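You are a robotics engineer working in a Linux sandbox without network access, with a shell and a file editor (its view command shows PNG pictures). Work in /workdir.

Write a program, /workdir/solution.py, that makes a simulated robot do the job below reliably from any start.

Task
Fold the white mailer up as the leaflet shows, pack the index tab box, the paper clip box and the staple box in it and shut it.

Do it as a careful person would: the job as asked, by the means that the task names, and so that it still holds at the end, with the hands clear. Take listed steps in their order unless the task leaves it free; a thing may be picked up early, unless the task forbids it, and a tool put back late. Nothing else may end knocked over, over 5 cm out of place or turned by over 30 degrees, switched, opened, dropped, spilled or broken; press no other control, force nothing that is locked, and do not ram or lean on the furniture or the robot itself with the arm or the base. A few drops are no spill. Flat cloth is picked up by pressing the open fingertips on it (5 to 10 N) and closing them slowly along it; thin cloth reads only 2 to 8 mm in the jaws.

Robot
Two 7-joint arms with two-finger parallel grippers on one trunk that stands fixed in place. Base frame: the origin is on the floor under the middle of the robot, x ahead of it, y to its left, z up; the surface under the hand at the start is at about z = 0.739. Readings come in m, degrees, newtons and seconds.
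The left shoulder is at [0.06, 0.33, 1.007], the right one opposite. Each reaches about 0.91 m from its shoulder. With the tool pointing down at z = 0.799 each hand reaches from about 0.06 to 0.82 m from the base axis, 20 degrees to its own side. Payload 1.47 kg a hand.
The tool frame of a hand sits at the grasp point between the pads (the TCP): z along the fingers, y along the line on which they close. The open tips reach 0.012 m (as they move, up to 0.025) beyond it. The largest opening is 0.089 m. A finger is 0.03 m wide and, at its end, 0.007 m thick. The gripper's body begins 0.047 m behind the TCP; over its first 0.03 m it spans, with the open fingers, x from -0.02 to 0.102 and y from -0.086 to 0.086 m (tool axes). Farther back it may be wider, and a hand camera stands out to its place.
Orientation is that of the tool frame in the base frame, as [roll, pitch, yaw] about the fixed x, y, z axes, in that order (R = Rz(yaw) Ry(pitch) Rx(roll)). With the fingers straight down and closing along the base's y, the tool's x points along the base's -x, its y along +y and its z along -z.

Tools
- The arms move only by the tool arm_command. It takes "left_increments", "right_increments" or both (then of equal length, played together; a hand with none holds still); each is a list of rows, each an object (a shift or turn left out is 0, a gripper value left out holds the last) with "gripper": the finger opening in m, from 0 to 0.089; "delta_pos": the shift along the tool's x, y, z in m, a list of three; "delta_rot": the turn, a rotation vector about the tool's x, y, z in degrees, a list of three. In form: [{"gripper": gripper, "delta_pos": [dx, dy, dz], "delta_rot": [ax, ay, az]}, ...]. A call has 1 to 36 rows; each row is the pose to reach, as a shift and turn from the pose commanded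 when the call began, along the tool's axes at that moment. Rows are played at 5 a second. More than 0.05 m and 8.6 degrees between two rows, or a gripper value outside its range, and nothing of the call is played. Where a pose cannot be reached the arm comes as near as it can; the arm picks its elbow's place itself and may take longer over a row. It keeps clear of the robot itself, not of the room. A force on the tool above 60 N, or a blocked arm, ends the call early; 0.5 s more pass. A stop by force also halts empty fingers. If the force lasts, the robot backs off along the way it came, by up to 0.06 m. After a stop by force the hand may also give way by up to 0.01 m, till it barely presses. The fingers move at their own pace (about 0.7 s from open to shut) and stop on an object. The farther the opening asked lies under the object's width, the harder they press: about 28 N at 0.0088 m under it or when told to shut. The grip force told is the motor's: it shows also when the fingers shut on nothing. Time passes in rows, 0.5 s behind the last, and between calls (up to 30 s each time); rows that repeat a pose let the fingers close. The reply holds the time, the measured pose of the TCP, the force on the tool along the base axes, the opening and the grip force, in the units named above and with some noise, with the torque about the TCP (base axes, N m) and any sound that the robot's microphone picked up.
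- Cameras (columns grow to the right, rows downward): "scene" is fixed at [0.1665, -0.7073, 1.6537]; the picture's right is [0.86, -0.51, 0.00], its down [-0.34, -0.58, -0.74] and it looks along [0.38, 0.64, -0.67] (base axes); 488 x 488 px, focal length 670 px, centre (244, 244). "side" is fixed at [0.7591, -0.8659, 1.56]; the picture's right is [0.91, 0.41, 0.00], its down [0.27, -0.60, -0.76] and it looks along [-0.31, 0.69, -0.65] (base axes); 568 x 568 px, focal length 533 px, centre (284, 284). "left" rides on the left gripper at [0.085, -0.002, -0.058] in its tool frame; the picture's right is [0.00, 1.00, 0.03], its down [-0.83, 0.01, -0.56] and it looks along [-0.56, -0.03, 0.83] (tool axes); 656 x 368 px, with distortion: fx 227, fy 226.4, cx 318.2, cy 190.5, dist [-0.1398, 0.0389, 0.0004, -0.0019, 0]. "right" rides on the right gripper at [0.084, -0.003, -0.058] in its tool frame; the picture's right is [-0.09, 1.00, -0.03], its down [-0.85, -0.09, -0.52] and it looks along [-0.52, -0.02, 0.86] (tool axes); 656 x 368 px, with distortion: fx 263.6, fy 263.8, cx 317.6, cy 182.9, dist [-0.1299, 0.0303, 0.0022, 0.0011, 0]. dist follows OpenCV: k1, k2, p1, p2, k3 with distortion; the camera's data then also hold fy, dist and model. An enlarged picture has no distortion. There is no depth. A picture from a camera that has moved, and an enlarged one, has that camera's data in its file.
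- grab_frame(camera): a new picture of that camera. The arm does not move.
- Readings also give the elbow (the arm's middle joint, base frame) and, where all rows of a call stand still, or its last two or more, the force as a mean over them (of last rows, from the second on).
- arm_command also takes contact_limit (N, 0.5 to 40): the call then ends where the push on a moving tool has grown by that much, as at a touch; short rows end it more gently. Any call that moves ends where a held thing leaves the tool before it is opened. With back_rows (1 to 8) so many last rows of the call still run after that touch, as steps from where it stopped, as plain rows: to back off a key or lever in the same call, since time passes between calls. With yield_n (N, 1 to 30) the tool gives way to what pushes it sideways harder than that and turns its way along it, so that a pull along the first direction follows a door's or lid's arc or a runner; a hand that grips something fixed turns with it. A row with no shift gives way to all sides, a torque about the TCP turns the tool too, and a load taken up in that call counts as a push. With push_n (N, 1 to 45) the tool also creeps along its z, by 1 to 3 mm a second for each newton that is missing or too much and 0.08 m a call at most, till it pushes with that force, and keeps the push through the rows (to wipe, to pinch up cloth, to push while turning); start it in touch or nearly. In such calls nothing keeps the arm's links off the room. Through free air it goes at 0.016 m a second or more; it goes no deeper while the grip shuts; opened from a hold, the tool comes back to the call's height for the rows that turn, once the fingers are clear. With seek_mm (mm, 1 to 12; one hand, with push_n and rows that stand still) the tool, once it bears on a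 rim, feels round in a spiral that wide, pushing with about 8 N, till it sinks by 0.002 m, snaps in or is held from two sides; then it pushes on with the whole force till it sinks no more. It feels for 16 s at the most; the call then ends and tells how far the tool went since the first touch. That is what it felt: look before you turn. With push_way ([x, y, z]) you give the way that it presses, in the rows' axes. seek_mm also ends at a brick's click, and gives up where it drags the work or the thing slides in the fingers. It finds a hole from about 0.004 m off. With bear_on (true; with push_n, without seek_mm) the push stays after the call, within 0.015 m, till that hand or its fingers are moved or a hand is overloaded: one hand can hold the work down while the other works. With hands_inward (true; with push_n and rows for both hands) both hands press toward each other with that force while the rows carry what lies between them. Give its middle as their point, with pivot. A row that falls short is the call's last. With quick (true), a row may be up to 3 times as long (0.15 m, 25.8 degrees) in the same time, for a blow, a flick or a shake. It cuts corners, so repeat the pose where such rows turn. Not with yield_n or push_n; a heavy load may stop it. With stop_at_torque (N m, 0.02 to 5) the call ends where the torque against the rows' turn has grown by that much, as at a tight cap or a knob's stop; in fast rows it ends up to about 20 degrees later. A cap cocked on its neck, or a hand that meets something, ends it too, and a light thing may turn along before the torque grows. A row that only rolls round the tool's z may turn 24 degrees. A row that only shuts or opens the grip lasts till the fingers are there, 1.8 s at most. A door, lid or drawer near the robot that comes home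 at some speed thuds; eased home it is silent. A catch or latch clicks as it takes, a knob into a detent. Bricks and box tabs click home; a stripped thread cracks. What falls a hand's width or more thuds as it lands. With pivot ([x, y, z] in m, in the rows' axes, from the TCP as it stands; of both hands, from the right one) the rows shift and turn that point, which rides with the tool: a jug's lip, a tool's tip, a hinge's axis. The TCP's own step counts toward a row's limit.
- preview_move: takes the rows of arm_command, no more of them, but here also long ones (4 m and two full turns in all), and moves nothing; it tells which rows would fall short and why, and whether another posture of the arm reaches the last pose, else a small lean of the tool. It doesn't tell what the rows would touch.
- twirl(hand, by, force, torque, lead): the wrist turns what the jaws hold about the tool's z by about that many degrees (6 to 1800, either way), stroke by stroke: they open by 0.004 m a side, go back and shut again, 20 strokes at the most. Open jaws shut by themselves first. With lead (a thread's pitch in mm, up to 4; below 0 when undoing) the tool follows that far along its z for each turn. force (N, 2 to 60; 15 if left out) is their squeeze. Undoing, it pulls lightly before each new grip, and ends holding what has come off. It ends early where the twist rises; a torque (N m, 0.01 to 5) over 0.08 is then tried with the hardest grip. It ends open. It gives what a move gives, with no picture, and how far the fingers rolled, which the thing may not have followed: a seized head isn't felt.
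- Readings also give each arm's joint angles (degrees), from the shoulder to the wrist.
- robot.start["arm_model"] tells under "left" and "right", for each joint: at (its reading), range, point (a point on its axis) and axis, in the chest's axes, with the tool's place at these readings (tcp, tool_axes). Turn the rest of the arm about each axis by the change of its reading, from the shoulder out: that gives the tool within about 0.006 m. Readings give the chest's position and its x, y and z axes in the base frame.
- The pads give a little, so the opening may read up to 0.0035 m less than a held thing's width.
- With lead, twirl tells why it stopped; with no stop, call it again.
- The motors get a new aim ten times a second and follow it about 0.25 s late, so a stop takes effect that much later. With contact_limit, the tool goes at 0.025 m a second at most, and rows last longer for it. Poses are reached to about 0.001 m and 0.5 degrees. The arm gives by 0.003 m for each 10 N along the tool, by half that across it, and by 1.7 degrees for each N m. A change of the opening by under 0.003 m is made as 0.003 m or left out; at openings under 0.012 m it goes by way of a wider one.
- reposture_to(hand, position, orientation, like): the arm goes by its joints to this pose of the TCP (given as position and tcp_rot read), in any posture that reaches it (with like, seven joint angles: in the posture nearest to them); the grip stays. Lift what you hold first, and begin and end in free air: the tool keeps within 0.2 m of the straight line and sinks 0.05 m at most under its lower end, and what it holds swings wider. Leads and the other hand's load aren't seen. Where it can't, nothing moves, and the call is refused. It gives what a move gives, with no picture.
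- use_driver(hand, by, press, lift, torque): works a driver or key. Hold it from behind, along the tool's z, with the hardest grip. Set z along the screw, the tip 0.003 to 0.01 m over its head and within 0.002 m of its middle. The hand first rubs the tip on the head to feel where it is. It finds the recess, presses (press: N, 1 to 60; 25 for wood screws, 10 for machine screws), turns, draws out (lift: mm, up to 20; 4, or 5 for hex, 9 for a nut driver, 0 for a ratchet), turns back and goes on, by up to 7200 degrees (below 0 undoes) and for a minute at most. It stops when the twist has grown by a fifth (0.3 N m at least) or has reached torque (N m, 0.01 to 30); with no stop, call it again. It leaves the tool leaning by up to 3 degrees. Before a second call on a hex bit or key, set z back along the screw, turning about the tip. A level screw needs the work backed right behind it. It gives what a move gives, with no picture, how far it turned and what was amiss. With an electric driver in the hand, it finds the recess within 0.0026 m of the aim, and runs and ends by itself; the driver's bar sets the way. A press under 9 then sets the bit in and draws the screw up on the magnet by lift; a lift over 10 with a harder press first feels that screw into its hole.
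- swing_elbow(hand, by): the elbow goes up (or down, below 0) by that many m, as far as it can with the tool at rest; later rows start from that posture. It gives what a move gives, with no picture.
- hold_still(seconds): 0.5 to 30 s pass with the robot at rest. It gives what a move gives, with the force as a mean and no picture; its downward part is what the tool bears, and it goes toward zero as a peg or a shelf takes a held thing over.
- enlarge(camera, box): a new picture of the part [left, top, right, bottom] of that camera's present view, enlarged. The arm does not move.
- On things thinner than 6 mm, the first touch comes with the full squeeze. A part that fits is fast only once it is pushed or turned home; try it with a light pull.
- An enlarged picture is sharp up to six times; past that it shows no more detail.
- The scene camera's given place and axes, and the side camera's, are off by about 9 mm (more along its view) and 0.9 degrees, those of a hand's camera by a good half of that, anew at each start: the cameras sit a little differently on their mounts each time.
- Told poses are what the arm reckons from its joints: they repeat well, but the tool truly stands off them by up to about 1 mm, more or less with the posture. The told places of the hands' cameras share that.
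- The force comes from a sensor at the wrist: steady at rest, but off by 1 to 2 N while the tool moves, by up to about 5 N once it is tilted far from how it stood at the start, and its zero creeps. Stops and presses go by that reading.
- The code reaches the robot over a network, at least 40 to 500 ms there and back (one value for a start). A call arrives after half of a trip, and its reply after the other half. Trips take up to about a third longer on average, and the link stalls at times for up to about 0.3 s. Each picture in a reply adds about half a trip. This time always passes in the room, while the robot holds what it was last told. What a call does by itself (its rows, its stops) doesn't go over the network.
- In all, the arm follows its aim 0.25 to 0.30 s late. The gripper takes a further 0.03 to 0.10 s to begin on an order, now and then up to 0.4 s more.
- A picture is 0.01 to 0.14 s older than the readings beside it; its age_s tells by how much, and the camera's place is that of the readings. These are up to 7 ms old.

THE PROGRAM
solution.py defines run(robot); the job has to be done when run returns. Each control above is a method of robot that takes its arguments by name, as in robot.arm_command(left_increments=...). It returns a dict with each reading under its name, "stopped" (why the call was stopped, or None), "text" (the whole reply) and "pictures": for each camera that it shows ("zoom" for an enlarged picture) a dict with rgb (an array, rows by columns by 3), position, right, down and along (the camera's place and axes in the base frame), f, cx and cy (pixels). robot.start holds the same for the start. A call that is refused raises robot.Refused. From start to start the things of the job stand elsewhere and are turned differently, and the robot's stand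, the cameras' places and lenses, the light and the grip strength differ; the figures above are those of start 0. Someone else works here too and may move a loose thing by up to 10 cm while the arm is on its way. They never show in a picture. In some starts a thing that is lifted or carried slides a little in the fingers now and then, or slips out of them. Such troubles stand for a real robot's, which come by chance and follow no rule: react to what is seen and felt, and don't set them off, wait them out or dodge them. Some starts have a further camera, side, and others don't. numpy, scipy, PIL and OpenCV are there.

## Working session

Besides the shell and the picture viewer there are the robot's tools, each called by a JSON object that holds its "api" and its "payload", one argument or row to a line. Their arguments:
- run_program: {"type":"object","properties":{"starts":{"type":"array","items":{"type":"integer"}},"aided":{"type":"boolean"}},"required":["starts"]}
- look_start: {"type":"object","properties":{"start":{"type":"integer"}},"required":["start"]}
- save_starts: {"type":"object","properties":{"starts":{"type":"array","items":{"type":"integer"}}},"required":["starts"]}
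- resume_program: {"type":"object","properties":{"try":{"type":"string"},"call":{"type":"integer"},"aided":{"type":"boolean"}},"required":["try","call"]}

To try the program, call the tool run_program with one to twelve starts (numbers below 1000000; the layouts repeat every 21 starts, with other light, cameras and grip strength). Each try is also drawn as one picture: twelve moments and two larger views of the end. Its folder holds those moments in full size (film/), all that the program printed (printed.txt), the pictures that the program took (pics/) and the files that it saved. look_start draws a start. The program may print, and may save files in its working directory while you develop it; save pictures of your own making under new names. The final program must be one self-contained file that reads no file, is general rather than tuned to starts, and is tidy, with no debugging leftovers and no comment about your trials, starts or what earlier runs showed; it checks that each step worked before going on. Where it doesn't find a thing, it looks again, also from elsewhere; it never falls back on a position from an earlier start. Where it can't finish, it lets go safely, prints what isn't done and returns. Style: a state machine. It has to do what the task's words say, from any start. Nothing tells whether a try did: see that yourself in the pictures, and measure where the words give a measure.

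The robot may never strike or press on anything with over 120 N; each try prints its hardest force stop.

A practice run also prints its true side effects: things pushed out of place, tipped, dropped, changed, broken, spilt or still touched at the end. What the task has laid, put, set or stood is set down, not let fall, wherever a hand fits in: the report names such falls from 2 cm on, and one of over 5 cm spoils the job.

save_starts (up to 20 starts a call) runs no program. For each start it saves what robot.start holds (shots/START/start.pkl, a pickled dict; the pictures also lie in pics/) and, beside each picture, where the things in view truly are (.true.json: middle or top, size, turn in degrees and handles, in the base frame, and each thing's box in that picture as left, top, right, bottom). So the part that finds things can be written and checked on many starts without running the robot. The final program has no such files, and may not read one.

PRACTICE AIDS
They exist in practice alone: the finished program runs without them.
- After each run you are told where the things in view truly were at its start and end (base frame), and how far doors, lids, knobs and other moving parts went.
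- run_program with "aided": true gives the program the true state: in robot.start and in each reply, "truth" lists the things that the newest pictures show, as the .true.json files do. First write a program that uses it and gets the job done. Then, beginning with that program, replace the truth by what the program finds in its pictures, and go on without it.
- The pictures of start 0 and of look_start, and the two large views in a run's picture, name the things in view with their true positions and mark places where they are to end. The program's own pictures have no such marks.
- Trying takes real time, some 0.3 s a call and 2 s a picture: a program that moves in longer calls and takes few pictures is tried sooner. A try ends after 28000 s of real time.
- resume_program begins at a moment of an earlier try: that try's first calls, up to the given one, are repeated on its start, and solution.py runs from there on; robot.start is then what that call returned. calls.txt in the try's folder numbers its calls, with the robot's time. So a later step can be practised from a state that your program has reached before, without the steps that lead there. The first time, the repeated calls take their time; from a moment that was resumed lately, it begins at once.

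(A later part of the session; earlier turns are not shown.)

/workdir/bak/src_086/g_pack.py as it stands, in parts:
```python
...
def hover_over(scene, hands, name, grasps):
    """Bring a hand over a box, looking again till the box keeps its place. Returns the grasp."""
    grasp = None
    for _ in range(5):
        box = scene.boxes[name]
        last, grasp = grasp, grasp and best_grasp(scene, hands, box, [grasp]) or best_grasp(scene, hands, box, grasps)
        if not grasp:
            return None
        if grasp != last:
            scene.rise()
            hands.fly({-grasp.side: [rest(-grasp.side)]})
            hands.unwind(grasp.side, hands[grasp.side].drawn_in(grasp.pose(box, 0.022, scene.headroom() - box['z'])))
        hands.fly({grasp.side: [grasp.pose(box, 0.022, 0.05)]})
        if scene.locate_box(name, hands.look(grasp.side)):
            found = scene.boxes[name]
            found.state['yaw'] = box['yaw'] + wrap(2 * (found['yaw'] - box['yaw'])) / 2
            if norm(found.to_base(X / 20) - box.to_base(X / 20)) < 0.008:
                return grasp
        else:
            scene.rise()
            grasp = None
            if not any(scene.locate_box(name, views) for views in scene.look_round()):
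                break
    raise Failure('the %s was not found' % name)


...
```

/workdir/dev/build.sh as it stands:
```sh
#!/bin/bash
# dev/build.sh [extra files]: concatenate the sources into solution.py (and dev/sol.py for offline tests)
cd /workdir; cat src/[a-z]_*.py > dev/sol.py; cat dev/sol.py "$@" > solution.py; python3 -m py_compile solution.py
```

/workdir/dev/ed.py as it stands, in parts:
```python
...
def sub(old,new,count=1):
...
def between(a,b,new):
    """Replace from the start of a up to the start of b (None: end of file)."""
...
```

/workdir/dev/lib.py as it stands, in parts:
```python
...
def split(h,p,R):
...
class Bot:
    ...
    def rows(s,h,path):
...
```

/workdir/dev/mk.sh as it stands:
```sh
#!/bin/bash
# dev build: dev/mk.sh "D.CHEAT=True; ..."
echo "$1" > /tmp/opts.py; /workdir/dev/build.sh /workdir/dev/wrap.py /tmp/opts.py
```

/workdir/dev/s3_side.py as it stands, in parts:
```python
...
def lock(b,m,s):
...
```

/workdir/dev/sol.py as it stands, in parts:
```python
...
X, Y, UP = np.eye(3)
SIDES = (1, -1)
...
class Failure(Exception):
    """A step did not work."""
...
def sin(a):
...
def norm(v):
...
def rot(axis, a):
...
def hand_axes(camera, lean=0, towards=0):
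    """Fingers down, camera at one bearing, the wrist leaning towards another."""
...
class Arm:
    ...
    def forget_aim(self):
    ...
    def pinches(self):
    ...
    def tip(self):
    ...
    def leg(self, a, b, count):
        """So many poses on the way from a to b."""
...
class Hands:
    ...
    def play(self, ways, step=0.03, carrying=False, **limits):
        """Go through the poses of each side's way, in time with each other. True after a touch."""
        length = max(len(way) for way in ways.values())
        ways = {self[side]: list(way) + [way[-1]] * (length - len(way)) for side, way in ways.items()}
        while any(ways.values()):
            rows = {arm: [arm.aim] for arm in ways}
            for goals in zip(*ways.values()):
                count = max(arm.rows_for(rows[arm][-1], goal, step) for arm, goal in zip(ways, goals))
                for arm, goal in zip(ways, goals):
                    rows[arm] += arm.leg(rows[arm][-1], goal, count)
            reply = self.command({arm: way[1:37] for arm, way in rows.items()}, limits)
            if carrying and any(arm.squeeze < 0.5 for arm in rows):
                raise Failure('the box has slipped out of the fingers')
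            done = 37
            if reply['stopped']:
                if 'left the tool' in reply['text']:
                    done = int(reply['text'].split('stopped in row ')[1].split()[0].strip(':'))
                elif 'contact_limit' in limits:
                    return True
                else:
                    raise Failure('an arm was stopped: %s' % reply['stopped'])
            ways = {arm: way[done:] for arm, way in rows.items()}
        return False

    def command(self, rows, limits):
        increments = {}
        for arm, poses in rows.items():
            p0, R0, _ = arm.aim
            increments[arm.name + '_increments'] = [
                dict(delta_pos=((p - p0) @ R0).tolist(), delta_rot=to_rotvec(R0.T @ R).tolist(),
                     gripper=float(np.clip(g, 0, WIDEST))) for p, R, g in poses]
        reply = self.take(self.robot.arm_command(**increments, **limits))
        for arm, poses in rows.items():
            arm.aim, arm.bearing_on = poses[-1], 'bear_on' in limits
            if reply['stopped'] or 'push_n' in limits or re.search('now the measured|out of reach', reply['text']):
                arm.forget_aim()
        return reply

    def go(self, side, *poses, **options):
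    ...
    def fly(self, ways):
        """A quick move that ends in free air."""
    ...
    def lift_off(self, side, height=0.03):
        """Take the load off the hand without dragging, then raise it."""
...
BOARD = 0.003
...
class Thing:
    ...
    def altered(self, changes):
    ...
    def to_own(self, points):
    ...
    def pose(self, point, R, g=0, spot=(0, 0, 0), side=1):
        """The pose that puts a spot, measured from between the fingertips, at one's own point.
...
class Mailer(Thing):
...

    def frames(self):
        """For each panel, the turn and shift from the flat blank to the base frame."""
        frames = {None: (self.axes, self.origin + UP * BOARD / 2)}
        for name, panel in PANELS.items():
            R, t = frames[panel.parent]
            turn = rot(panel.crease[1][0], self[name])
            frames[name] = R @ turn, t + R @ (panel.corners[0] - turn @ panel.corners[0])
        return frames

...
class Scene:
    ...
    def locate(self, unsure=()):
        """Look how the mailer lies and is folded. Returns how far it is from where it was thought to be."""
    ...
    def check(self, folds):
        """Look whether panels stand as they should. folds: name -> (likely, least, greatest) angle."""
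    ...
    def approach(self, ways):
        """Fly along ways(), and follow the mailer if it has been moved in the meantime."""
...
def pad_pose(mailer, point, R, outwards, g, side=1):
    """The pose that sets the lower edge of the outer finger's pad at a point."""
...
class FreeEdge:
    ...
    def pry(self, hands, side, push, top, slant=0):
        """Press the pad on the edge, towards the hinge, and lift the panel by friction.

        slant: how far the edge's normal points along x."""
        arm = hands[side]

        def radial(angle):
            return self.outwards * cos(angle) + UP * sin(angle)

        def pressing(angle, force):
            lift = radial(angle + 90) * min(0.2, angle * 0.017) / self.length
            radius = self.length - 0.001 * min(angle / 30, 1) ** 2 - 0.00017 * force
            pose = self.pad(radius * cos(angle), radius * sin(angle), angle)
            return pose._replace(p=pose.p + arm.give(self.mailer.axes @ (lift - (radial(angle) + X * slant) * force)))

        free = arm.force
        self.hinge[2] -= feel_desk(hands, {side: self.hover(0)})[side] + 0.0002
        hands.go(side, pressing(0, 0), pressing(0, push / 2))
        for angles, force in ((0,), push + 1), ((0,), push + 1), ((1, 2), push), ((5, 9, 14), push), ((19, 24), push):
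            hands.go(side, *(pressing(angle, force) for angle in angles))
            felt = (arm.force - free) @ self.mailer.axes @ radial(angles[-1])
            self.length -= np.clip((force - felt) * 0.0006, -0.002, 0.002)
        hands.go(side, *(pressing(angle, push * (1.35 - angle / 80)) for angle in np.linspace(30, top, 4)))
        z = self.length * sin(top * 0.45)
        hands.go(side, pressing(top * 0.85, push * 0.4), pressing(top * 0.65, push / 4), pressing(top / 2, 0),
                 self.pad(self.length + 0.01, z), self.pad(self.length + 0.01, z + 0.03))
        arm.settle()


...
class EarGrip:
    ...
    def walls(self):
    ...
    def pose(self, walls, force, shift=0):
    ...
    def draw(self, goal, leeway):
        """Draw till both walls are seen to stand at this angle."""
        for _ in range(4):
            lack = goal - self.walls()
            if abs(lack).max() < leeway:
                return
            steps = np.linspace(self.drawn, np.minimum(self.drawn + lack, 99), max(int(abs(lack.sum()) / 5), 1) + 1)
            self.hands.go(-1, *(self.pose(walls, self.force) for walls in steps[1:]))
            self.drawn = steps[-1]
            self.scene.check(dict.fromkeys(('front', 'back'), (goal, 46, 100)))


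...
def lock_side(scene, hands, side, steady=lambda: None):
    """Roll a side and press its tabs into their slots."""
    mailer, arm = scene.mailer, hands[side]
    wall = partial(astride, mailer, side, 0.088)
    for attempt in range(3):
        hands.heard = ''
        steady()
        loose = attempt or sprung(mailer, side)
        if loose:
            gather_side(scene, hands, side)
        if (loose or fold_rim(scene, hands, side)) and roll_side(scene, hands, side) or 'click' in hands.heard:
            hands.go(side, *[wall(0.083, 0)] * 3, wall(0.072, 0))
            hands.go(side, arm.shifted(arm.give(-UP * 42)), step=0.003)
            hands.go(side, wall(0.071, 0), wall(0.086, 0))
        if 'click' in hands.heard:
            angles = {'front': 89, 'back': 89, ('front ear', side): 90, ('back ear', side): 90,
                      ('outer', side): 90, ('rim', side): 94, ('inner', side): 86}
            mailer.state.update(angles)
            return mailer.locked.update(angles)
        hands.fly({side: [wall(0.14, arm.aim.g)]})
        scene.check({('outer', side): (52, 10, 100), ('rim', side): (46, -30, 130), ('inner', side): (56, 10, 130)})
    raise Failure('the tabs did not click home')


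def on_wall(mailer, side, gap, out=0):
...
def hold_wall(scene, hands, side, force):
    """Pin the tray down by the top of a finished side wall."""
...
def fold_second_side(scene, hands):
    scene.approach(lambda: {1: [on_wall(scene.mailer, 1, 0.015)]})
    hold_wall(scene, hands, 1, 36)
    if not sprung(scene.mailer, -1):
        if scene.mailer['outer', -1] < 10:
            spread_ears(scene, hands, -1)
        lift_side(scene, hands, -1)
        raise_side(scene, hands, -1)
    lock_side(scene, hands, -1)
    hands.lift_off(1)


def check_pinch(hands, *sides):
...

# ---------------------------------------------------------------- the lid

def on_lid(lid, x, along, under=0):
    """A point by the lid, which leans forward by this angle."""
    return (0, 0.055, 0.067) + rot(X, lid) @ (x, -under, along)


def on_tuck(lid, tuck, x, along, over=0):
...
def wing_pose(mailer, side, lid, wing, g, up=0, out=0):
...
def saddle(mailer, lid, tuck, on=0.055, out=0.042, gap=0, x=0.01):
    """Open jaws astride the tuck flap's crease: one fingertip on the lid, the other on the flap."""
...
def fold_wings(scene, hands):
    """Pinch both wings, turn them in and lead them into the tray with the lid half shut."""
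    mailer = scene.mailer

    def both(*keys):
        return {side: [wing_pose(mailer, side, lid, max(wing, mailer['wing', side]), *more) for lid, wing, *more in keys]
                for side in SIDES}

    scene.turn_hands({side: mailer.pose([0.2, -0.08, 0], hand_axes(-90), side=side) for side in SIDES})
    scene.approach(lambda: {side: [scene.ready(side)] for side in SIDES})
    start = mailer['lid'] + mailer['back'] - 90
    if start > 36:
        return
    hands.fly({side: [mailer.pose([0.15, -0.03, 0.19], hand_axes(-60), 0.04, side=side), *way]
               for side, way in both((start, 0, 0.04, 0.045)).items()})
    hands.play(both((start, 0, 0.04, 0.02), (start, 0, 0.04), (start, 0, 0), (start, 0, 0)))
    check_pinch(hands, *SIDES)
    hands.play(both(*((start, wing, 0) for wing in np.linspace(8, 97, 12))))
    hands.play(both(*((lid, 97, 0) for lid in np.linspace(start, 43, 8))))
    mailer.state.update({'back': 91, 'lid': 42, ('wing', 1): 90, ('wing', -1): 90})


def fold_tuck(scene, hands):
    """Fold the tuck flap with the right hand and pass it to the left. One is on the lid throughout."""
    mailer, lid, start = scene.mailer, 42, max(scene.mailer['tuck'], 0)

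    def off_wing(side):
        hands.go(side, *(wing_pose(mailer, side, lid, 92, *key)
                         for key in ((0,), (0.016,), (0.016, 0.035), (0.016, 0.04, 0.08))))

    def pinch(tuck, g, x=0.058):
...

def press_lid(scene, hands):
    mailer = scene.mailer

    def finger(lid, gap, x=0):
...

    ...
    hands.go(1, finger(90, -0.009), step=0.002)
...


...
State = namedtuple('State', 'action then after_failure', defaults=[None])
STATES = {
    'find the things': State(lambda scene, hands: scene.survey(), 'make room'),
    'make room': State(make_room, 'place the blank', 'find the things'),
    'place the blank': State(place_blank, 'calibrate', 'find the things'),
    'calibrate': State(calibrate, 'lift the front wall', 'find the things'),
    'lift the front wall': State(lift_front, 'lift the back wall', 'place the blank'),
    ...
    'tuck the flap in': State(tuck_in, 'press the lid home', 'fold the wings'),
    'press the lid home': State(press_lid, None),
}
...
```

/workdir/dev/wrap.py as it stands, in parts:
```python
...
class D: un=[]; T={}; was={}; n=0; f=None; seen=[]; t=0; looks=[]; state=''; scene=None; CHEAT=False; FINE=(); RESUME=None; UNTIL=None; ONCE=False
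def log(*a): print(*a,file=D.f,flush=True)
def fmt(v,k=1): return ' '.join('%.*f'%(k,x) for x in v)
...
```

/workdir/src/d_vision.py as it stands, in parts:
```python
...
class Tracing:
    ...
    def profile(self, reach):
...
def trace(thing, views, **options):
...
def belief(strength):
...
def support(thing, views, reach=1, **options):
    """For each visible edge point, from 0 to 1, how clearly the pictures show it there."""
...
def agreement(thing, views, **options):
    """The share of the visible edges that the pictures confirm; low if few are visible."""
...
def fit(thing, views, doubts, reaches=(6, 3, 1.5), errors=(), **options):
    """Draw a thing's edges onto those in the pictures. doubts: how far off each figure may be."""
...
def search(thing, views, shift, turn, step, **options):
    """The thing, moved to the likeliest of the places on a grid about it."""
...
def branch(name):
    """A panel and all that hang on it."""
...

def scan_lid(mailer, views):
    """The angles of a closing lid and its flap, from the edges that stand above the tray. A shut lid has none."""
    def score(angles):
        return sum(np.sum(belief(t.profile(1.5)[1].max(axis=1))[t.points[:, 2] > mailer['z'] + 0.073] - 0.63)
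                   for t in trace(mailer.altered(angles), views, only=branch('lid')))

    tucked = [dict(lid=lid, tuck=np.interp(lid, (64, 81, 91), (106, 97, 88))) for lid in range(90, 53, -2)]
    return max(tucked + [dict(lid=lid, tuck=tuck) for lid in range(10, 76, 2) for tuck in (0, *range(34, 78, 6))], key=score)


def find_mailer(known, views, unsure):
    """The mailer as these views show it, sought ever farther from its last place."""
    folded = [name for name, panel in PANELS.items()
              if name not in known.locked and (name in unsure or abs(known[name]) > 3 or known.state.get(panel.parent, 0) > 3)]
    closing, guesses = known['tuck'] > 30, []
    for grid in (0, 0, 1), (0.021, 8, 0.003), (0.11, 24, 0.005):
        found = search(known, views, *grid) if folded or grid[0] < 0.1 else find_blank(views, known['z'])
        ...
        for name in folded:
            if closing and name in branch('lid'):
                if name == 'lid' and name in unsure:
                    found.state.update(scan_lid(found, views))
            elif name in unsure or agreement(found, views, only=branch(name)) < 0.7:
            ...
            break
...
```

```bash
cd /workdir && cat > /tmp/e.py <<'EOF'
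from ed import *
between('def scan_lid(','def find_mailer(','''def scan_lid(mailer, views):
    """The mailer with its closing lid as it is seen: shut, with the flap just tucked in, or with the flap loose."""
    def above_tray(guess):
        return sum(np.sum(belief(t.profile(1.5)[1].max(axis=1))[t.points[:, 2] > mailer['z'] + 0.073] - 0.55)
                   for t in trace(guess, views, only=branch('lid')))

    tucked = [(lid, np.interp(lid, (64, 81, 91), (106, 97, 88))) for lid in range(58, 86, 2)]
    loose = product(range(10, 76, 2), (0, *range(34, 78, 6)))
    guesses = [max((mailer.altered(dict(lid=lid, tuck=tuck)) for lid, tuck in kind), key=above_tray)
               for kind in ([(90, 89)], tucked, loose)]
    for guess in guesses:
        fit(guess, views, dict(x=0.002, y=0.002, yaw=1, lid=3, tuck=3))
    return max(guesses, key=lambda guess: agreement(guess, views))


''')
sub("found.state.update(scan_lid(found, views))","found = scan_lid(found, views)")
EOF
dev/py /tmp/e.py; dev/build.sh; time dev/py /tmp/v.py
```

```text
086_start107 71 press the lid 94/91 tuck 89/88 w 90 95 a=0.85 cpu 2
086_start110 89 press the lid 94/91 tuck 89/88 w 89 98 a=0.87 cpu 2
086_start136 74 press the lid 94/91 tuck 89/88 w 91 95 a=0.87 cpu 2
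086_start137 83 press the lid 94/91 tuck 89/88 w 93 118 a=0.84 cpu 2

086_start144 67 press the lid 94/91 tuck 89/88 w 92 118 a=0.84 cpu 2
092_start63 66 tuck the  lid 35/34 tuck 59/60 w 89 90 a=0.85 cpu 2
092_start63 68 fold the  lid 91/34 tuck 89/60 w 88 89 a=0.85 cpu 9
092_start63 70 fold the  lid 34/34 tuck 60/60 w 88 89 a=0.86 cpu 9
092_start64 72 tuck the  lid 83/83 tuck 95/96 w 91 89 a=0.88 cpu 2
092_start64 73 press the lid 91/91 tuck 89/88 w 91 91 a=0.88 cpu 2
092_start66 67 tuck the  lid 79/78 tuck 98/100 w 88 91 a=0.87 cpu 2
092_start66 68 press the lid 90/91 tuck 89/88 w 88 91 a=0.81 cpu 2
092_start67 66 tuck the  lid 56/55 tuck 62/64 w 93 91 a=0.76 cpu 2
092_start67 67 press the lid 66/65 tuck 49/50 w 93 91 a=0.80 cpu 2
092_start67 68 press the lid 66/65 tuck 49/50 w 93 92 a=0.80 cpu 2
092_start67 69 press the lid 67/66 tuck 49/50 w 97 94 a=0.82 cpu 2
092_start69 67 tuck the  lid 82/81 tuck 95/97 w 88 90 a=0.88 cpu 2
092_start69 68 press the lid 91/91 tuck 89/88 w 88 91 a=0.88 cpu 2
092_start70 66 tuck the  lid 80/79 tuck 98/99 w 91 90 a=0.85 cpu 2
092_start70 67 press the lid 91/91 tuck 89/88 w 91 94 a=0.89 cpu 2
092_start71 63 tuck the  lid 81/80 tuck 98/98 w 89 90 a=0.90 cpu 2
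092_start71 64 press the lid 91/91 tuck 89/88 w 89 91 a=0.84 cpu 2
real	0m41.340s
user	1m5.556s
sys	0m1.277s
```

```bash
cd /workdir && cat > /tmp/e.py <<'EOF'
from ed import *
sub("    return max(guesses, key=lambda guess: agreement(guess, views))","    return max(guesses, key=lambda guess: np.sum(support(guess, views) - 0.65))")
EOF
dev/py /tmp/e.py; dev/build.sh; cp /tmp/v.py dev/lidbench.py; dev/py /tmp/v.py | awk '{split($(NF-8),a,"/"); if (a[1]-a[2]>4||a[2]-a[1]>4) print; else n++} END{print n" ok"}'; sed -n 75,84p src/h_lid.py
```

```text
    hands.go(-1, pinch(80, 0.014))
    hands.go(-1, pinch(80, 0.014, 0.1))
    hands.fly({-1: [on_wall(mailer, -1, 0.03, 0.03)._replace(g=0.014)]})
    mailer.state['tuck'] = 72


def tuck_in(scene, hands):
    """Lead the tuck flap in behind the front wall, and the lid on till it stays down."""
    mailer = scene.mailer
awk: cmd. line:1: (FILENAME=- FNR=5) fatal: attempt to access field -8
Traceback (most recent call last):
  File "/tmp/v.py", line 11, in <module>
    with mp.Pool(2) as p: print(*p.map(one,[(run,i) for i in I],1),sep='\n')
         ~~~~~~~^^^
BrokenPipeError: [Errno 32] Broken pipe
Exception ignored on flushing sys.stdout:
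BrokenPipeError: [Errno 32] Broken pipe
```

```bash
cd /workdir && dev/py dev/lidbench.py | grep -oE 'lid -?[0-9]+/[0-9]+ tuck -?[0-9]+/[0-9]+' | sed 's/lid //; s/ tuck /,/' | paste -sd' '
```

```text
94/91,89/88 94/91,89/88 94/91,89/88 94/91,89/88 94/91,89/88 35/34,59/60 32/34,48/60 34/34,60/60 83/83,95/96 91/91,89/88 79/78,98/100 90/91,89/88 56/55,62/64 66/65,49/50 66/65,49/50 67/66,49/50 82/81,95/97 91/91,89/88 92/79,88/99 91/91,89/88 81/80,98/98 91/91,89/88
```

```bash
cd /workdir && cat > /tmp/e.py <<'EOF'
from ed import *
sub("np.sum(support(guess, views) - 0.65))","np.sum(support(guess, views) - 0.6))")
sub("if closing and name in branch('lid'):","if closing and name in ('lid', 'tuck'):")
sub('''            reply = self.command({arm: way[1:37] for arm, way in rows.items()}, limits)
''','''            idle = {arm: arm.aim for arm in self.arms.values() if arm not in rows}
            reply = self.command({arm: way[1:37] for arm, way in rows.items()}, limits)
''')
sub('''.split()[0].strip(':'))
''','''.split()[0].strip(':'))
                    for arm, aim in idle.items():       # a stop takes the load off the other hand, too
                        if norm(aim.p - arm.aim.p) > 0.004:
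                            self.command({arm: arm.leg(arm.aim, aim, 3)}, {})
''')
sub('''        for arm, poses in rows.items():
            arm.aim, arm.bearing_on = poses[-1], 'bear_on' in limits
            if reply['stopped'] or 'push_n' in limits or re.search('now the measured|out of reach', reply['text']):
                arm.forget_aim()
''','''        for arm, poses in rows.items():
            arm.aim, arm.bearing_on = poses[-1], 'bear_on' in limits
            if 'push_n' in limits or re.search('now the measured|out of reach', reply['text']):
                arm.forget_aim()
        for arm in self.arms.values():
            if reply['stopped'] and not arm.bearing_on:
                arm.forget_aim()
''')
sub("    if start > 36:\n","    if start > 36 or mailer['tuck'] > 20:\n")
between('def fold_tuck(','def press_lid(','''def tucked(mailer):
    _, y, z = on_tuck(mailer['lid'], mailer['tuck'], 0, 0.06)
    return y > -0.062 and z < 0.06


def fold_tuck(scene, hands):
    """Fold the tuck flap with the right hand and pass it to the left. One holds the mailer throughout."""
    mailer = scene.mailer

    def off_wing(side):
        hands.go(side, *(wing_pose(mailer, side, HALF_SHUT, 92, *key)
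                         for key in ((0,), (0.016,), (0.016, 0.035), (0.016, 0.04, 0.08))))

    def pinch(lid, tuck, g, x=0.058):
        R = rot(X, min(lid + tuck, 122)) @ hand_axes(180, 90, 0)
        return mailer.pose(on_tuck(lid, tuck, x, 0.034), R, g, side=-1)

    if tucked(mailer):
        return
    by_wings = hands[1].pinches()
    if by_wings:
        off_wing(-1)
    else:
        hold_wall(scene, hands, 1, 30)
    lid, start = mailer['lid'], max(mailer['tuck'], 0)
    g = 0.05 - 0.03 * sin(start)
    hands.fly({-1: [pinch(lid, start, g, x) for x in (0.16, 0.1 if by_wings else 0.115)]})
    scene.locate()
    hands.go(-1, *(pinch(lid, start, opening) for opening in (g, 0, 0)))
    check_pinch(hands, -1)
    if by_wings:
        off_wing(1)
    else:
        hands.go(-1, *(pinch(angle, start, 0) for angle in np.linspace(lid, HALF_SHUT, 6)))
        hands.lift_off(1)
    astride_crease = partial(saddle, mailer, HALF_SHUT, out=0.036)
    hands.fly({1: [mailer.pose([0.17, -0.02, 0.18], hand_axes(-45)), astride_crease(start, gap=0.04, x=0.08),
                   astride_crease(start, gap=0.015)]})
    hands.go(1, astride_crease(start))
    mailer.state.update(lid=HALF_SHUT, tuck=72)
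    angles = np.linspace(start + 8, 80, 11)
    hands.play({1: [astride_crease(tuck - 8) for tuck in angles], -1: [pinch(HALF_SHUT, tuck, 0) for tuck in angles]})
    hands.go(1, saddle(mailer, HALF_SHUT, 80))
    hands.go(-1, pinch(HALF_SHUT, 80, 0.014))
    hands.go(-1, pinch(HALF_SHUT, 80, 0.014, 0.1))
    hands.fly({-1: [on_wall(mailer, -1, 0.03, 0.03)._replace(g=0.014)]})


def tuck_in(scene, hands):
    """Lead the tuck flap in behind the front wall, and the lid on till it stays down."""
    mailer = scene.mailer

    def on_top(lid, gap=0):
        return pad_pose(mailer, on_lid(lid, 0.01, 0.06, -BOARD / 2) + UP * gap, hand_axes(0, 20, -90), Y, 0.07)

    hold_wall(scene, hands, -1, 32)
    if tucked(mailer):
        return
    hands.go(1, *(saddle(mailer, *key) for key in ((44, 88), (46, 96), (48, 104), (50, 111))), step=0.012)
    mailer.state.update(lid=48, tuck=110)
    scene.locate()
    hands.go(1, *(saddle(mailer, *key) for key in (
        (50, 111), (54, 112, 0.057), (58, 112, 0.059, 0.04), (62, 111, 0.06, 0.037), (68, 106, 0.06, 0.031),
        (71, 102, 0.06, 0.028), (74, 98, 0.06, 0.025))))
    hands.go(1, *map(on_top, (78, 82, 86)))
    hands.fly({1: [on_top(86, 0.025), on_top(86, 0.09)]})
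    mailer.state.update(lid=80, tuck=98)
    scene.locate(['lid'])
    if not tucked(mailer):
        raise Failure('it stays outside the front wall')


''')
sub('''# ---------------------------------------------------------------- the lid

''','''# ---------------------------------------------------------------- the lid

HALF_SHUT = 42                          # the wings are in the tray and the tuck flap still swings free


''')
sub("mailer.state.update({'back': 91, 'lid': 42,","mailer.state.update({'back': 91, 'lid': HALF_SHUT,")
sub("np.linspace(start, 43, 8)","np.linspace(start, HALF_SHUT + 1, 8)")
sub('''    arm = hands[side]
    hands.go(side, on_wall(scene.mailer, side, 0.002), step=0.008)''','''    arm = hands[side]
    scene.approach(lambda: {side: [on_wall(scene.mailer, side, 0.013, 0.005)]})
    hands.go(side, on_wall(scene.mailer, side, 0.002), step=0.008)''')
sub('''    scene.approach(lambda: {1: [on_wall(scene.mailer, 1, 0.015)]})
''','')
sub("State(press_lid, None)","State(press_lid, None, 'fold the tuck flap')")
EOF
dev/py /tmp/e.py; cat > /tmp/exp.py <<'EOF'
ATTEMPTS=3
_t=STATES['tuck the flap in'].action
def _exp(scene,hands):
    if not getattr(D,'did',0):
        D.did=1; scene.mailer.state.update(lid=60,tuck=90)
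        for s in SIDES: hands[s].forget_aim(); log('arm',s,fmt(scene.mailer.to_own(hands[s].tip())*1000),fmt(hands[s].force@scene.mailer.axes,0))
        raise Failure('test')
    _t(scene,hands)
STATES['tuck the flap in']=STATES['tuck the flap in']._replace(action=_exp)
_r2=run
def run(robot):
    D.RESUME=('092_start63' if robot.start['time']<750 else '092_start67','tuck the flap in'); _r2(robot)
EOF
dev/build.sh dev/wrap.py /tmp/exp.py; dev/py dev/lidbench.py | grep -oE 'lid -?[0-9]+/[0-9]+ tuck -?[0-9]+/[0-9]+' | sed 's/lid //; s/ tuck /,/' | paste -sd' '
```

```text
94/91,89/88 94/91,89/88 94/91,89/88 94/91,89/88 94/91,89/88 35/34,59/60 32/34,48/60 34/34,60/60 83/83,95/96 91/91,89/88 79/78,98/100 90/91,89/88 56/55,62/64 66/65,49/50 66/65,49/50 67/66,49/50 82/81,95/97 91/91,89/88 92/79,88/99 91/91,89/88 81/80,98/98 91/91,89/88
```

{"api": "resume_program", "payload": {
  "try": "092_start67",
  "call": 524,
  "aided": true
}}

```text
start 67: the program ran to its end; ended at 882 s after 59 calls; force stops 0; side effects: none; picture: runs/095_start67/film.png
truly, at the start (base frame, m): white mailer middle [0.602, -0.057, 0.734], turned 32.0 degrees; index tab box middle [0.856, -0.114, 0.741], turned 180.0 degrees; white mailer inside top [0.6, -0.053, 0.736], turned 32.0 degrees; paper clip box middle [0.651, 0.346, 0.74], turned -43.0 degrees; staple box middle [0.561, -0.268, 0.74], turned 118.0 degrees; white mailer left inner wall middle [0.435, -0.162, 0.734], turned to 0.0 degrees (shut 90.0, open 0.0); white mailer left wall top middle [0.465, -0.143, 0.734], turned to 0.0 degrees (shut 90.0, open 0.0); white mailer left front ear middle [0.551, -0.189, 0.734], turned to -0.0 degrees (shut 90.0, open 0.0); white mailer left outer wall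 middle [0.495, -0.124, 0.734], turned to -0.0 degrees (shut 90.0, open 0.0); white mailer tuck flap middle [0.468, 0.157, 0.734], turned to -0.0 degrees (shut 90.0, open 0.0); white mailer lid middle [0.511, 0.088, 0.734], turned to -0.0 degrees (shut 90.0, open 0.0); white mailer left lid wing middle [0.421, 0.032, 0.734], turned to 0.0 degrees (shut 90.0, open 0.0); white mailer left back ear middle [0.46, -0.045, 0.734], turned to 0.0 degrees (shut 90.0, open 0.0); white mailer back wall middle [0.556, 0.017, 0.734], turned to -0.0 degrees (shut 90.0, open 0.0); white mailer right lid wing middle [0.6, 0.145, 0.734], turned to 0.0 degrees (shut 90.0, open 0.0); white mailer front wall middle [0.648, -0.13, 0.734], turned to 0.0 degrees (shut 90.0, open 0.0)
truly, at the end (base frame, m): white mailer left wall top middle [0.433, -0.092, 0.799], turned to 94.2 degrees (shut 90.0, open 0.0); white mailer right wall top middle [0.438, 0.088, 0.799], turned to 92.9 degrees (shut 90.0, open 0.0); white mailer left outer wall middle [0.433, -0.096, 0.767], turned to 89.6 degrees (shut 90.0, open 0.0); white mailer right outer wall middle [0.438, 0.091, 0.767], turned to 89.6 degrees (shut 90.0, open 0.0); white mailer left inner wall middle [0.434, -0.089, 0.767], turned to 85.2 degrees (shut 90.0, open 0.0); white mailer right inner wall middle [0.438, 0.084, 0.767], turned to 86.5 degrees (shut 90.0, open 0.0); white mailer left lid wing middle [0.432, -0.085, 0.773], turned to 89.0 degrees (shut 90.0, open 0.0); white mailer right lid wing middle [0.437, 0.08, 0.773], turned to 89.1 degrees (shut 90.0, open 0.0); white mailer lid middle [0.435, -0.002, 0.797], turned to 91.4 degrees (shut 90.0, open 0.0); white mailer front wall middle [0.49, -0.004, 0.766], turned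 to 89.2 degrees (shut 90.0, open 0.0); white mailer tuck flap middle [0.487, -0.004, 0.765], turned to 88.2 degrees (shut 90.0, open 0.0); white mailer back wall middle [0.382, -0.001, 0.767], turned to 91.1 degrees (shut 90.0, open 0.0); mailer leaflet middle [0.854, 0.352, 0.865], turned -86.0 degrees
truly, parts that move: white mailer left inner wall turns from 90 (shut) to 0 (open) degrees: 0 at the start, 0 to 85.2 on the way, 85.2 at the end; white mailer left wall top turns from 90 (shut) to 0 (open) degrees: 0 at the start, 0 to 94.2 on the way, 94.2 at the end; white mailer left front ear turns from 90 (shut) to 0 (open) degrees: -0 at the start, -0 to -0 on the way, -0 at the end; white mailer left outer wall turns from 90 (shut) to 0 (open) degrees: -0 at the start, -0 to 89.8 on the way, 89.6 at the end; white mailer tuck flap turns from 90 (shut) to 0 (open) degrees: -0 at the start, -0 to 115.7 on the way, 88.2 at the end; white mailer lid turns from 90 (shut) to 0 (open) degrees: -0 at the start, -0 to 91.4 on the way, 91.4 at the end; white mailer left lid wing turns from 90 (shut) to 0 (open) degrees: 0 at the start, 0 to 89 on the way, 89 at the end; white mailer left back ear turns from 90 (shut) to 0 (open) degrees: 0 at the start, 0 to 0 on the way, 0 at the end
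Could not tuck the flap in: test.
The mailer is folded, packed and shut.
```

```bash
cd /workdir && sed -i 's/s\/ +\/ \/g;/s\/ +\/ \/g; $Q/' dev/sec.sh; cat > dev/sec.sh <<'EOF'
#!/bin/bash
# sec.sh RUN[_startN] state-pattern [width]: the log of the matching states (B=1 keeps the boxes)
cd /workdir; Q='s/ (ind|pap|sta)\([^)]*\)//g;'; [ -n "$B" ] && Q=''
for d in $(ls -d runs/$1 runs/$1_* 2>/dev/null); do echo "--- $d"; awk -v p="$2" '/^== /{on=($0~p)} on' $d/log.txt | grep -vE '^#[0-9]+ t=[0-9]+ (unwind|rise|turn_hands) .*\|$' | sed -E "$Q"'s/ +/ /g; s/ t=[0-9]+//; s/ F\(-?[01] -?[01] -?[01]\)//g; s/ \|$//' | cut -c1-${3:-190}; done
EOF
dev/sec.sh 095 .; dev/sec.sh 092_start64 'first side' | head -42
```

```text
--- runs/095_start67
== tuck the flap in call 504
arm 1 48.8 -23.4 118.2 -1 1 0
arm -1 -88.8 -5.6 71.3 -1 -1 5
!! FAILURE tuck the flap in : test
#505 let_go L(48.6 -22.9 218.6) | x=439 y=-2 yaw=88 r-=94 w-=89 o-=90 tuck=50 lid=65 w+=89 r+=93 i+=86 o+=90 front=91 back=91
#506 let_go R(-143.8 -4.9 145.8)
#513 study L(209.9 -70.4 119.3) R(-210.7 -71.0 119.0)
 look0 0.82 err(-0.4 -0.6 0.3) w+=97/89 w-=93/89
== fold the wings call 515
#516 rise L(211.9 -73.5 262.6) R(-209.4 -80.5 263.5) | i-=85
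#522 approach L(210.7 -69.6 120.3) R(-211.3 -70.3 119.3)
 look1 0.82 err(-0.5 -0.5 0.3) w+=96/89 w-=93/89
== fold the tuck flap call 524
#525 approach L(94.4 -15.6 85.2)
 look2 0.80 err(-0.6 0.8 0.2) w+=95/89 w-=93/89
#528 hold_wall L(88.5 -14.8 74.4)
#529 hold_wall L(88.8 -13.7 69.8) F(-2 1 25)
#530 fold_tuck R(-115.2 -70.4 96.2) F(-1 -2 0) o28.0
 look3 0.75 err(-1.6 0.3 -0.1) w+=95/88 w-=103/88
#533 fold_tuck R(-57.4 -70.4 96.4) o2.8/20 | tuck=48
#534 fold_tuck R(-56.8 -47.6 143.9) F(0 0 -2) o3.2/20 | lid=41
#535 lift_off L(90.1 -12.8 99.7) | x=442
#536 fold_tuck L(9.9 -8.3 140.8) o78.8
#537 fold_tuck L(10.8 -15.4 127.4) F(0 1 2) o79.1/1
#538 fold_tuck L(10.3 -14.8 119.7) o70.0 R(-57.8 -43.9 126.0) F(-1 -2 0) o3.2/20 | x=438 tuck=78 lid=44
#539 fold_tuck L(10.3 -16.8 116.2) F(0 -1 2) o70.3/1
#540 fold_tuck R(-57.5 -43.7 126.8) F(-0 -2 1) o14.0
#541 fold_tuck R(-99.5 -43.7 126.0) F(-1 -2 0) o14.0 | x=436
#542 fold_tuck R(-118.4 -15.3 101.9) o14.0 | tuck=76
== tuck the flap in call 542
#543 approach R(-93.4 -15.5 85.6) | lid=45
 look4 0.63 err(-2.5 1.1 0.2) 
#546 hold_wall R(-89.1 -15.6 74.8)
#547 hold_wall R(-88.7 -14.2 69.4) F(1 -1 24) | tuck=73
#548 tuck_in L(10.0 -13.8 100.2) F(-0 -3 3) o55.3/2 | tuck=113 lid=55 back=89
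 look5 0.63 err(-2.1 -0.3 0.1) lid=48/55 w+=92/88 w-=101/88
#551 tuck_in L(9.9 -25.9 80.0) F(-0 -1 5) o51.1/2 | tuck=103 lid=70
#552 tuck_in L(9.7 -36.1 61.9) F(-0 3 5) o71.1/3 | tuck=97 lid=82
#553 tuck_in L(10.1 -36.7 151.2) o70.0 | back=91
 look6 0.84 err(-1.0 0.3 -1.0) lid=91/82 tuck=89/97 w-=101/89
== press the lid home call 555
#556 press_lid L(0.5 -31.5 87.2) | fe+=90
#557 press_lid L(-0.9 -29.9 67.7) F(-1 2 3) | tuck=90 lid=90
#558 press_lid L(-0.7 -30.2 64.8) F(0 4 11) | tuck=88 lid=91
#559 press_lid L(50.0 -29.7 118.1)
#560 lift_off R(-89.2 -12.5 99.2)
#561 press_lid L(210.4 -70.4 120.4) R(-210.0 -70.5 120.1)
 look7 0.79 err(-0.8 -3.1 -0.4) w-=101/89
 check lid=90/91
== END
== time 881 real 146 cpu 21
--- runs/092_start64
== lock the first side call 252
#253 approach L(209.5 -25.4 23.1) o60.4
 look34 0.84 err(-0.2 -0.5 0.4) tuck=19/0
#256 feel_desk L(208.9 -25.8 6.0) o60.0
#257 feel_desk L(208.9 -25.2 2.9) o60.0
#258 feel_desk L(209.0 -24.9 2.7) o60.0
#259 feel_desk L(209.1 -24.8 2.7) o60.0
#260 feel_desk L(208.7 -24.5 2.6) F(-0 0 4) o60.4
#261 pry L(201.4 -24.7 2.5) F(5 1 4) o61.2/3
#262 pry L(200.6 -25.6 2.6) F(9 -0 2) o62.0/5
#263 pry L(200.5 -25.7 2.6) F(9 -0 2) o62.0/4 | y=-9
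#264 pry L(200.5 -25.3 3.4) F(8 -1 0) o61.6/4
#265 pry L(197.9 -25.7 18.4) F(8 -0 2) o62.0/5 | i+=7 r+=6
#266 pry L(193.9 -25.1 29.5) F(8 -0 3) o62.0/5 | i+=12 r+=11
#267 pry L(170.3 -25.1 58.8) F(5 0 5) o61.6/3 | i+=43 r+=13
#268 pry L(211.6 -24.4 60.2) o60.0 | i+=18 r+=1
 look35 0.84 err(-0.0 -1.1 0.4) tuck=20/0
 check i+=20/18
#271 lift_off R(-143.1 1.1 33.7)
#272 approach R(-74.6 1.5 92.8) o63.2
 look36 0.80 err(0.6 -0.2 0.4) tuck=18/0 w+=6/1
#275 __init__ R(-75.0 1.6 78.3) F(-1 -0 23) o62.4 | back=70 front=70
#276 draw R(-76.9 -0.1 71.1) F(-3 2 19) o37.2 | be-=84 fe-=84 back=87
 look37 0.79 err(0.8 -0.1 0.3) front=85/70 tuck=12/0 w+=5/1
 check front=85/70 back=86/87
#279 draw R(-78.3 -0.5 71.7) F(-3 0 16) o50.8 | y=-6 be-=75 fe-=74 front=84
 look38 0.79 err(0.2 0.5 0.5) tuck=6/0
 check front=84/84 back=85/86
#282 raise_side L(270.5 -14.2 32.3) | be-=73
#283 raise_side L(95.8 -14.2 90.8) | x=538 y=-42 yaw=82 be-=136 fe-=149 back=91 front=82 i+=28 r+=6 o+=60
 look39 0.63 err(0.1 -5.1 0.2) back=85/91 i+=22/28 w+=5/-0 fe-=71/149 be-=74/136
 CHECK FAILED the panel ('outer', 1) stands at 56 degrees
!! FAILURE lock the first side : the panel ('outer', 1) stands at 56 degrees
#286 let_go L(184.0 -11.7 175.0) | x=535 w+=2 lid=5 fe-=146 back=92 front=72 i+=18
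#287 let_go R(-114.2 -8.4 101.2) o74.8 | y=-59 yaw=77 be-=90 fe-=90 back=75 front=61
#288 rise L(184.0 -12.4 261.7) R(-114.1 -7.4 278.3) o74.8 | r+=1 o+=28
#294 study L(210.1 -70.2 120.8) R(-210.8 -69.7 120.3)
 look40 0.84 err(-0.3 -1.1 -0.1) 
== lock the first side call 296
#297 approach R(-146.5 0.8 26.3)
 look41 0.84 err(0.1 -0.2 -0.0) 
```

```bash
cd /workdir && cat > /tmp/e.py <<'EOF'
from ed import *
sub("mailer['z'] + 0.073] - 0.55)","mailer['z'] + 0.073] - 0.63)")
sub("for lid in range(58, 86, 2)]","for lid in range(90, 56, -2)]")
sub("for kind in ([(90, 89)], tucked, loose)]","for kind in (tucked, loose)]")
sub('''as it is seen: shut, with the flap just tucked in, or with the flap loose."""''','''as it is seen, with the flap either tucked in or loose."""''')
sub('''    mailer.state.update(lid=HALF_SHUT, tuck=72)
''','''    mailer.state.update(lid=HALF_SHUT, tuck=72)
    mailer.lock({('wing', side): 88.5 for side in SIDES})
''')
sub('''            angles = {'front': 89, 'back': 89, ('front ear', side): 90, ('back ear', side): 90,
                      ('outer', side): 90, ('rim', side): 94, ('inner', side): 86}
            mailer.state.update(angles)
            return mailer.locked.update(angles)
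''','''            return mailer.lock({'front': 89, 'back': 89, ('front ear', side): 90, ('back ear', side): 90,
                                ('outer', side): 90, ('rim', side): 94, ('inner', side): 86})
''')
sub('''    def frames(self):''','''    def lock(self, angles):
        """Note the angles of panels that can move no more."""
        self.state.update(angles)
        self.locked.update(angles)

    def frames(self):''')
EOF
dev/py /tmp/e.py; cat > dev/rs.py <<'EOF'
import re,glob,sys
for f in sorted(sum((glob.glob('/workdir/runs/%s_*/log.txt'%r) for r in sys.argv[1:]),[])):
    S={}; on=0; out=[]
    for l in open(f):
        if l.startswith('== '): on='first side' in l
        if not l.startswith('#'):
            if on and l.startswith('  check front'): out.append(l[8:].strip().replace('front=','').replace(' back=',','))
            continue
        old=dict(S); S.update({k:int(v) for k,v in re.findall(r'([a-z]+[+-]?)=(-?\d+)',l.split('|')[-1])})
        n=l.split()[2]
        if on and n in('__init__','draw'): out.append('[%s N o%s]'%(re.search(r'F\(\S+ \S+ (\S+)\)',l)[1],re.search(r' o(\d+)',l)[1])+(' %d,%d e+%d,%d'%(S['front'],S['back'],S['fe+'],S['be+']) if n=='__init__' else ''))
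        if on and n=='raise_side' and S.get('o+',0)>40: out.append('RAISE e-%d,%d dy=%d o=%d'%(old['fe-'],old['be-'],S['y']-old['y'],S['o+']))
    print(f.split('/')[-2],*out)
EOF
python3 dev/rs.py 086 092
```

```text
086_start107 [25 N o67] 71,65 e+89,92 [18 N o37] 85/70,87/87 [20 N o51] 81/80,82/83 RAISE e-81,80 dy=0 o=86 [15 N o36] 90/81,89/83 [16 N o41] 88/81,88/83
086_start110 [25 N o66] 68,70 e+91,89 [20 N o39] 88/87,87/88 [18 N o56] 82/80,82/83 RAISE e-81,82 dy=0 o=85 [16 N o41] 89/81,88/82
086_start136 [24 N o65] 69,70 e+90,88 [19 N o36] 84/84,87/88 [18 N o50] 81/80,81/82 RAISE e-84,82 dy=0 o=85 [15 N o34] 90/80,89/82 [20 N o38] 86/80,85/82 [18 N o30] 90/80,90/82 [17 N o36] 88/80,89/82
086_start137 [24 N o65] 68,71 e+90,89 [21 N o38] 87/86,85/86 [19 N o51] 83/81,82/83 RAISE e-78,80 dy=0 o=84 [16 N o41] 88/82,88/84
086_start142 [25 N o65] 68,70 e+90,92 [20 N o35] 86/86,86/87 [20 N o52] 81/81,82/82 RAISE e-81,81 dy=0 o=86 [15 N o36] 90/82,89/82 [16 N o41] 89/82,88/82
086_start144 [23 N o64] 70,68 e+89,88 [19 N o37] 84/84,84/85 RAISE e-84,82 dy=0 o=86 [17 N o33] 88/86,88/86
092_start63 [22 N o68] 71,65 e+90,90 [17 N o36] 86/70,86/88 [17 N o52] 81/80,81/82 RAISE e-82,86 dy=0 o=87 [15 N o36] 89/80,88/82
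092_start64 [23 N o62] 70,70 e+90,89 [19 N o37] 85/70,86/87 [16 N o50] 84/84,85/86 RAISE e-74,73 dy=-36 o=60 [24 N o65] 61,78 e+90,89 [19 N o38] 86/86,88/88 [18 N o54] 81/81,82/82 RAISE e-83,80 dy=0 o=86 [15 N o40] 88/82,88/83
092_start66 [25 N o61] 71,69 e+90,90 [20 N o38] 86/85,87/88 [17 N o52] 82/81,83/84 RAISE e-80,82 dy=0 o=85 [15 N o40] 89/81,89/84
092_start67 [25 N o69] 69,65 e+92,93 [20 N o38] 86/86,87/88 [18 N o53] 81/80,82/83 RAISE e-81,80 dy=0 o=86 [15 N o38] 89/80,89/83
092_start69 [22 N o60] 73,69 e+89,90 [17 N o36] 86/85,87/88 [17 N o52] 80/79,81/83 RAISE e-82,80 dy=0 o=86 [13 N o34] 90/78,90/82 [16 N o40] 88/78,88/82
092_start70 [23 N o62] 71,71 e+90,89 [16 N o38] 86/86,87/88 [19 N o53] 80/80,81/82 RAISE e-82,82 dy=0 o=86 [13 N o36] 90/80,90/82 [14 N o42] 89/80,88/82
092_start71 [23 N o64] 70,69 e+89,89 [19 N o37] 87/86,87/88 [18 N o53] 82/80,82/83 RAISE e-78,80 dy=0 o=86 [15 N o38] 89/81,88/83
```

```bash
cd /workdir && cat > /tmp/e.py <<'EOF'
from ed import *
sub('''        for _ in range(4):
            lack = goal - self.walls()
''','''        for _ in range(5):
            self.scene.check({wall: (self.scene.mailer[wall], 46, 100) for wall in ('front', 'back')})
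            lack = goal - self.walls()
''')
sub('''            self.scene.check(dict.fromkeys(('front', 'back'), (goal, 46, 100)))
''','''            self.scene.mailer.state.update(front=goal, back=goal)
''')
sub("np.minimum(self.drawn + lack, 99)","np.minimum(self.drawn + 0.9 * lack, 99)")
EOF
dev/py /tmp/e.py; dev/mk.sh "ATTEMPTS=3";  dev/py dev/lidbench.py | grep -oE 'lid -?[0-9]+/[0-9]+ tuck -?[0-9]+/[0-9]+' | sed 's/lid //; s/ tuck /,/' | paste -sd' '
```

```text
94/91,89/88 94/91,89/88 94/91,89/88 94/91,89/88 94/91,89/88 35/34,59/60 34/34,60/60 34/34,60/60 83/83,95/96 91/91,89/88 79/78,98/100 90/91,89/88 56/55,62/64 66/65,49/50 66/65,49/50 67/66,49/50 82/81,95/97 91/91,89/88 80/79,98/99 91/91,89/88 81/80,98/98 91/91,89/88
```

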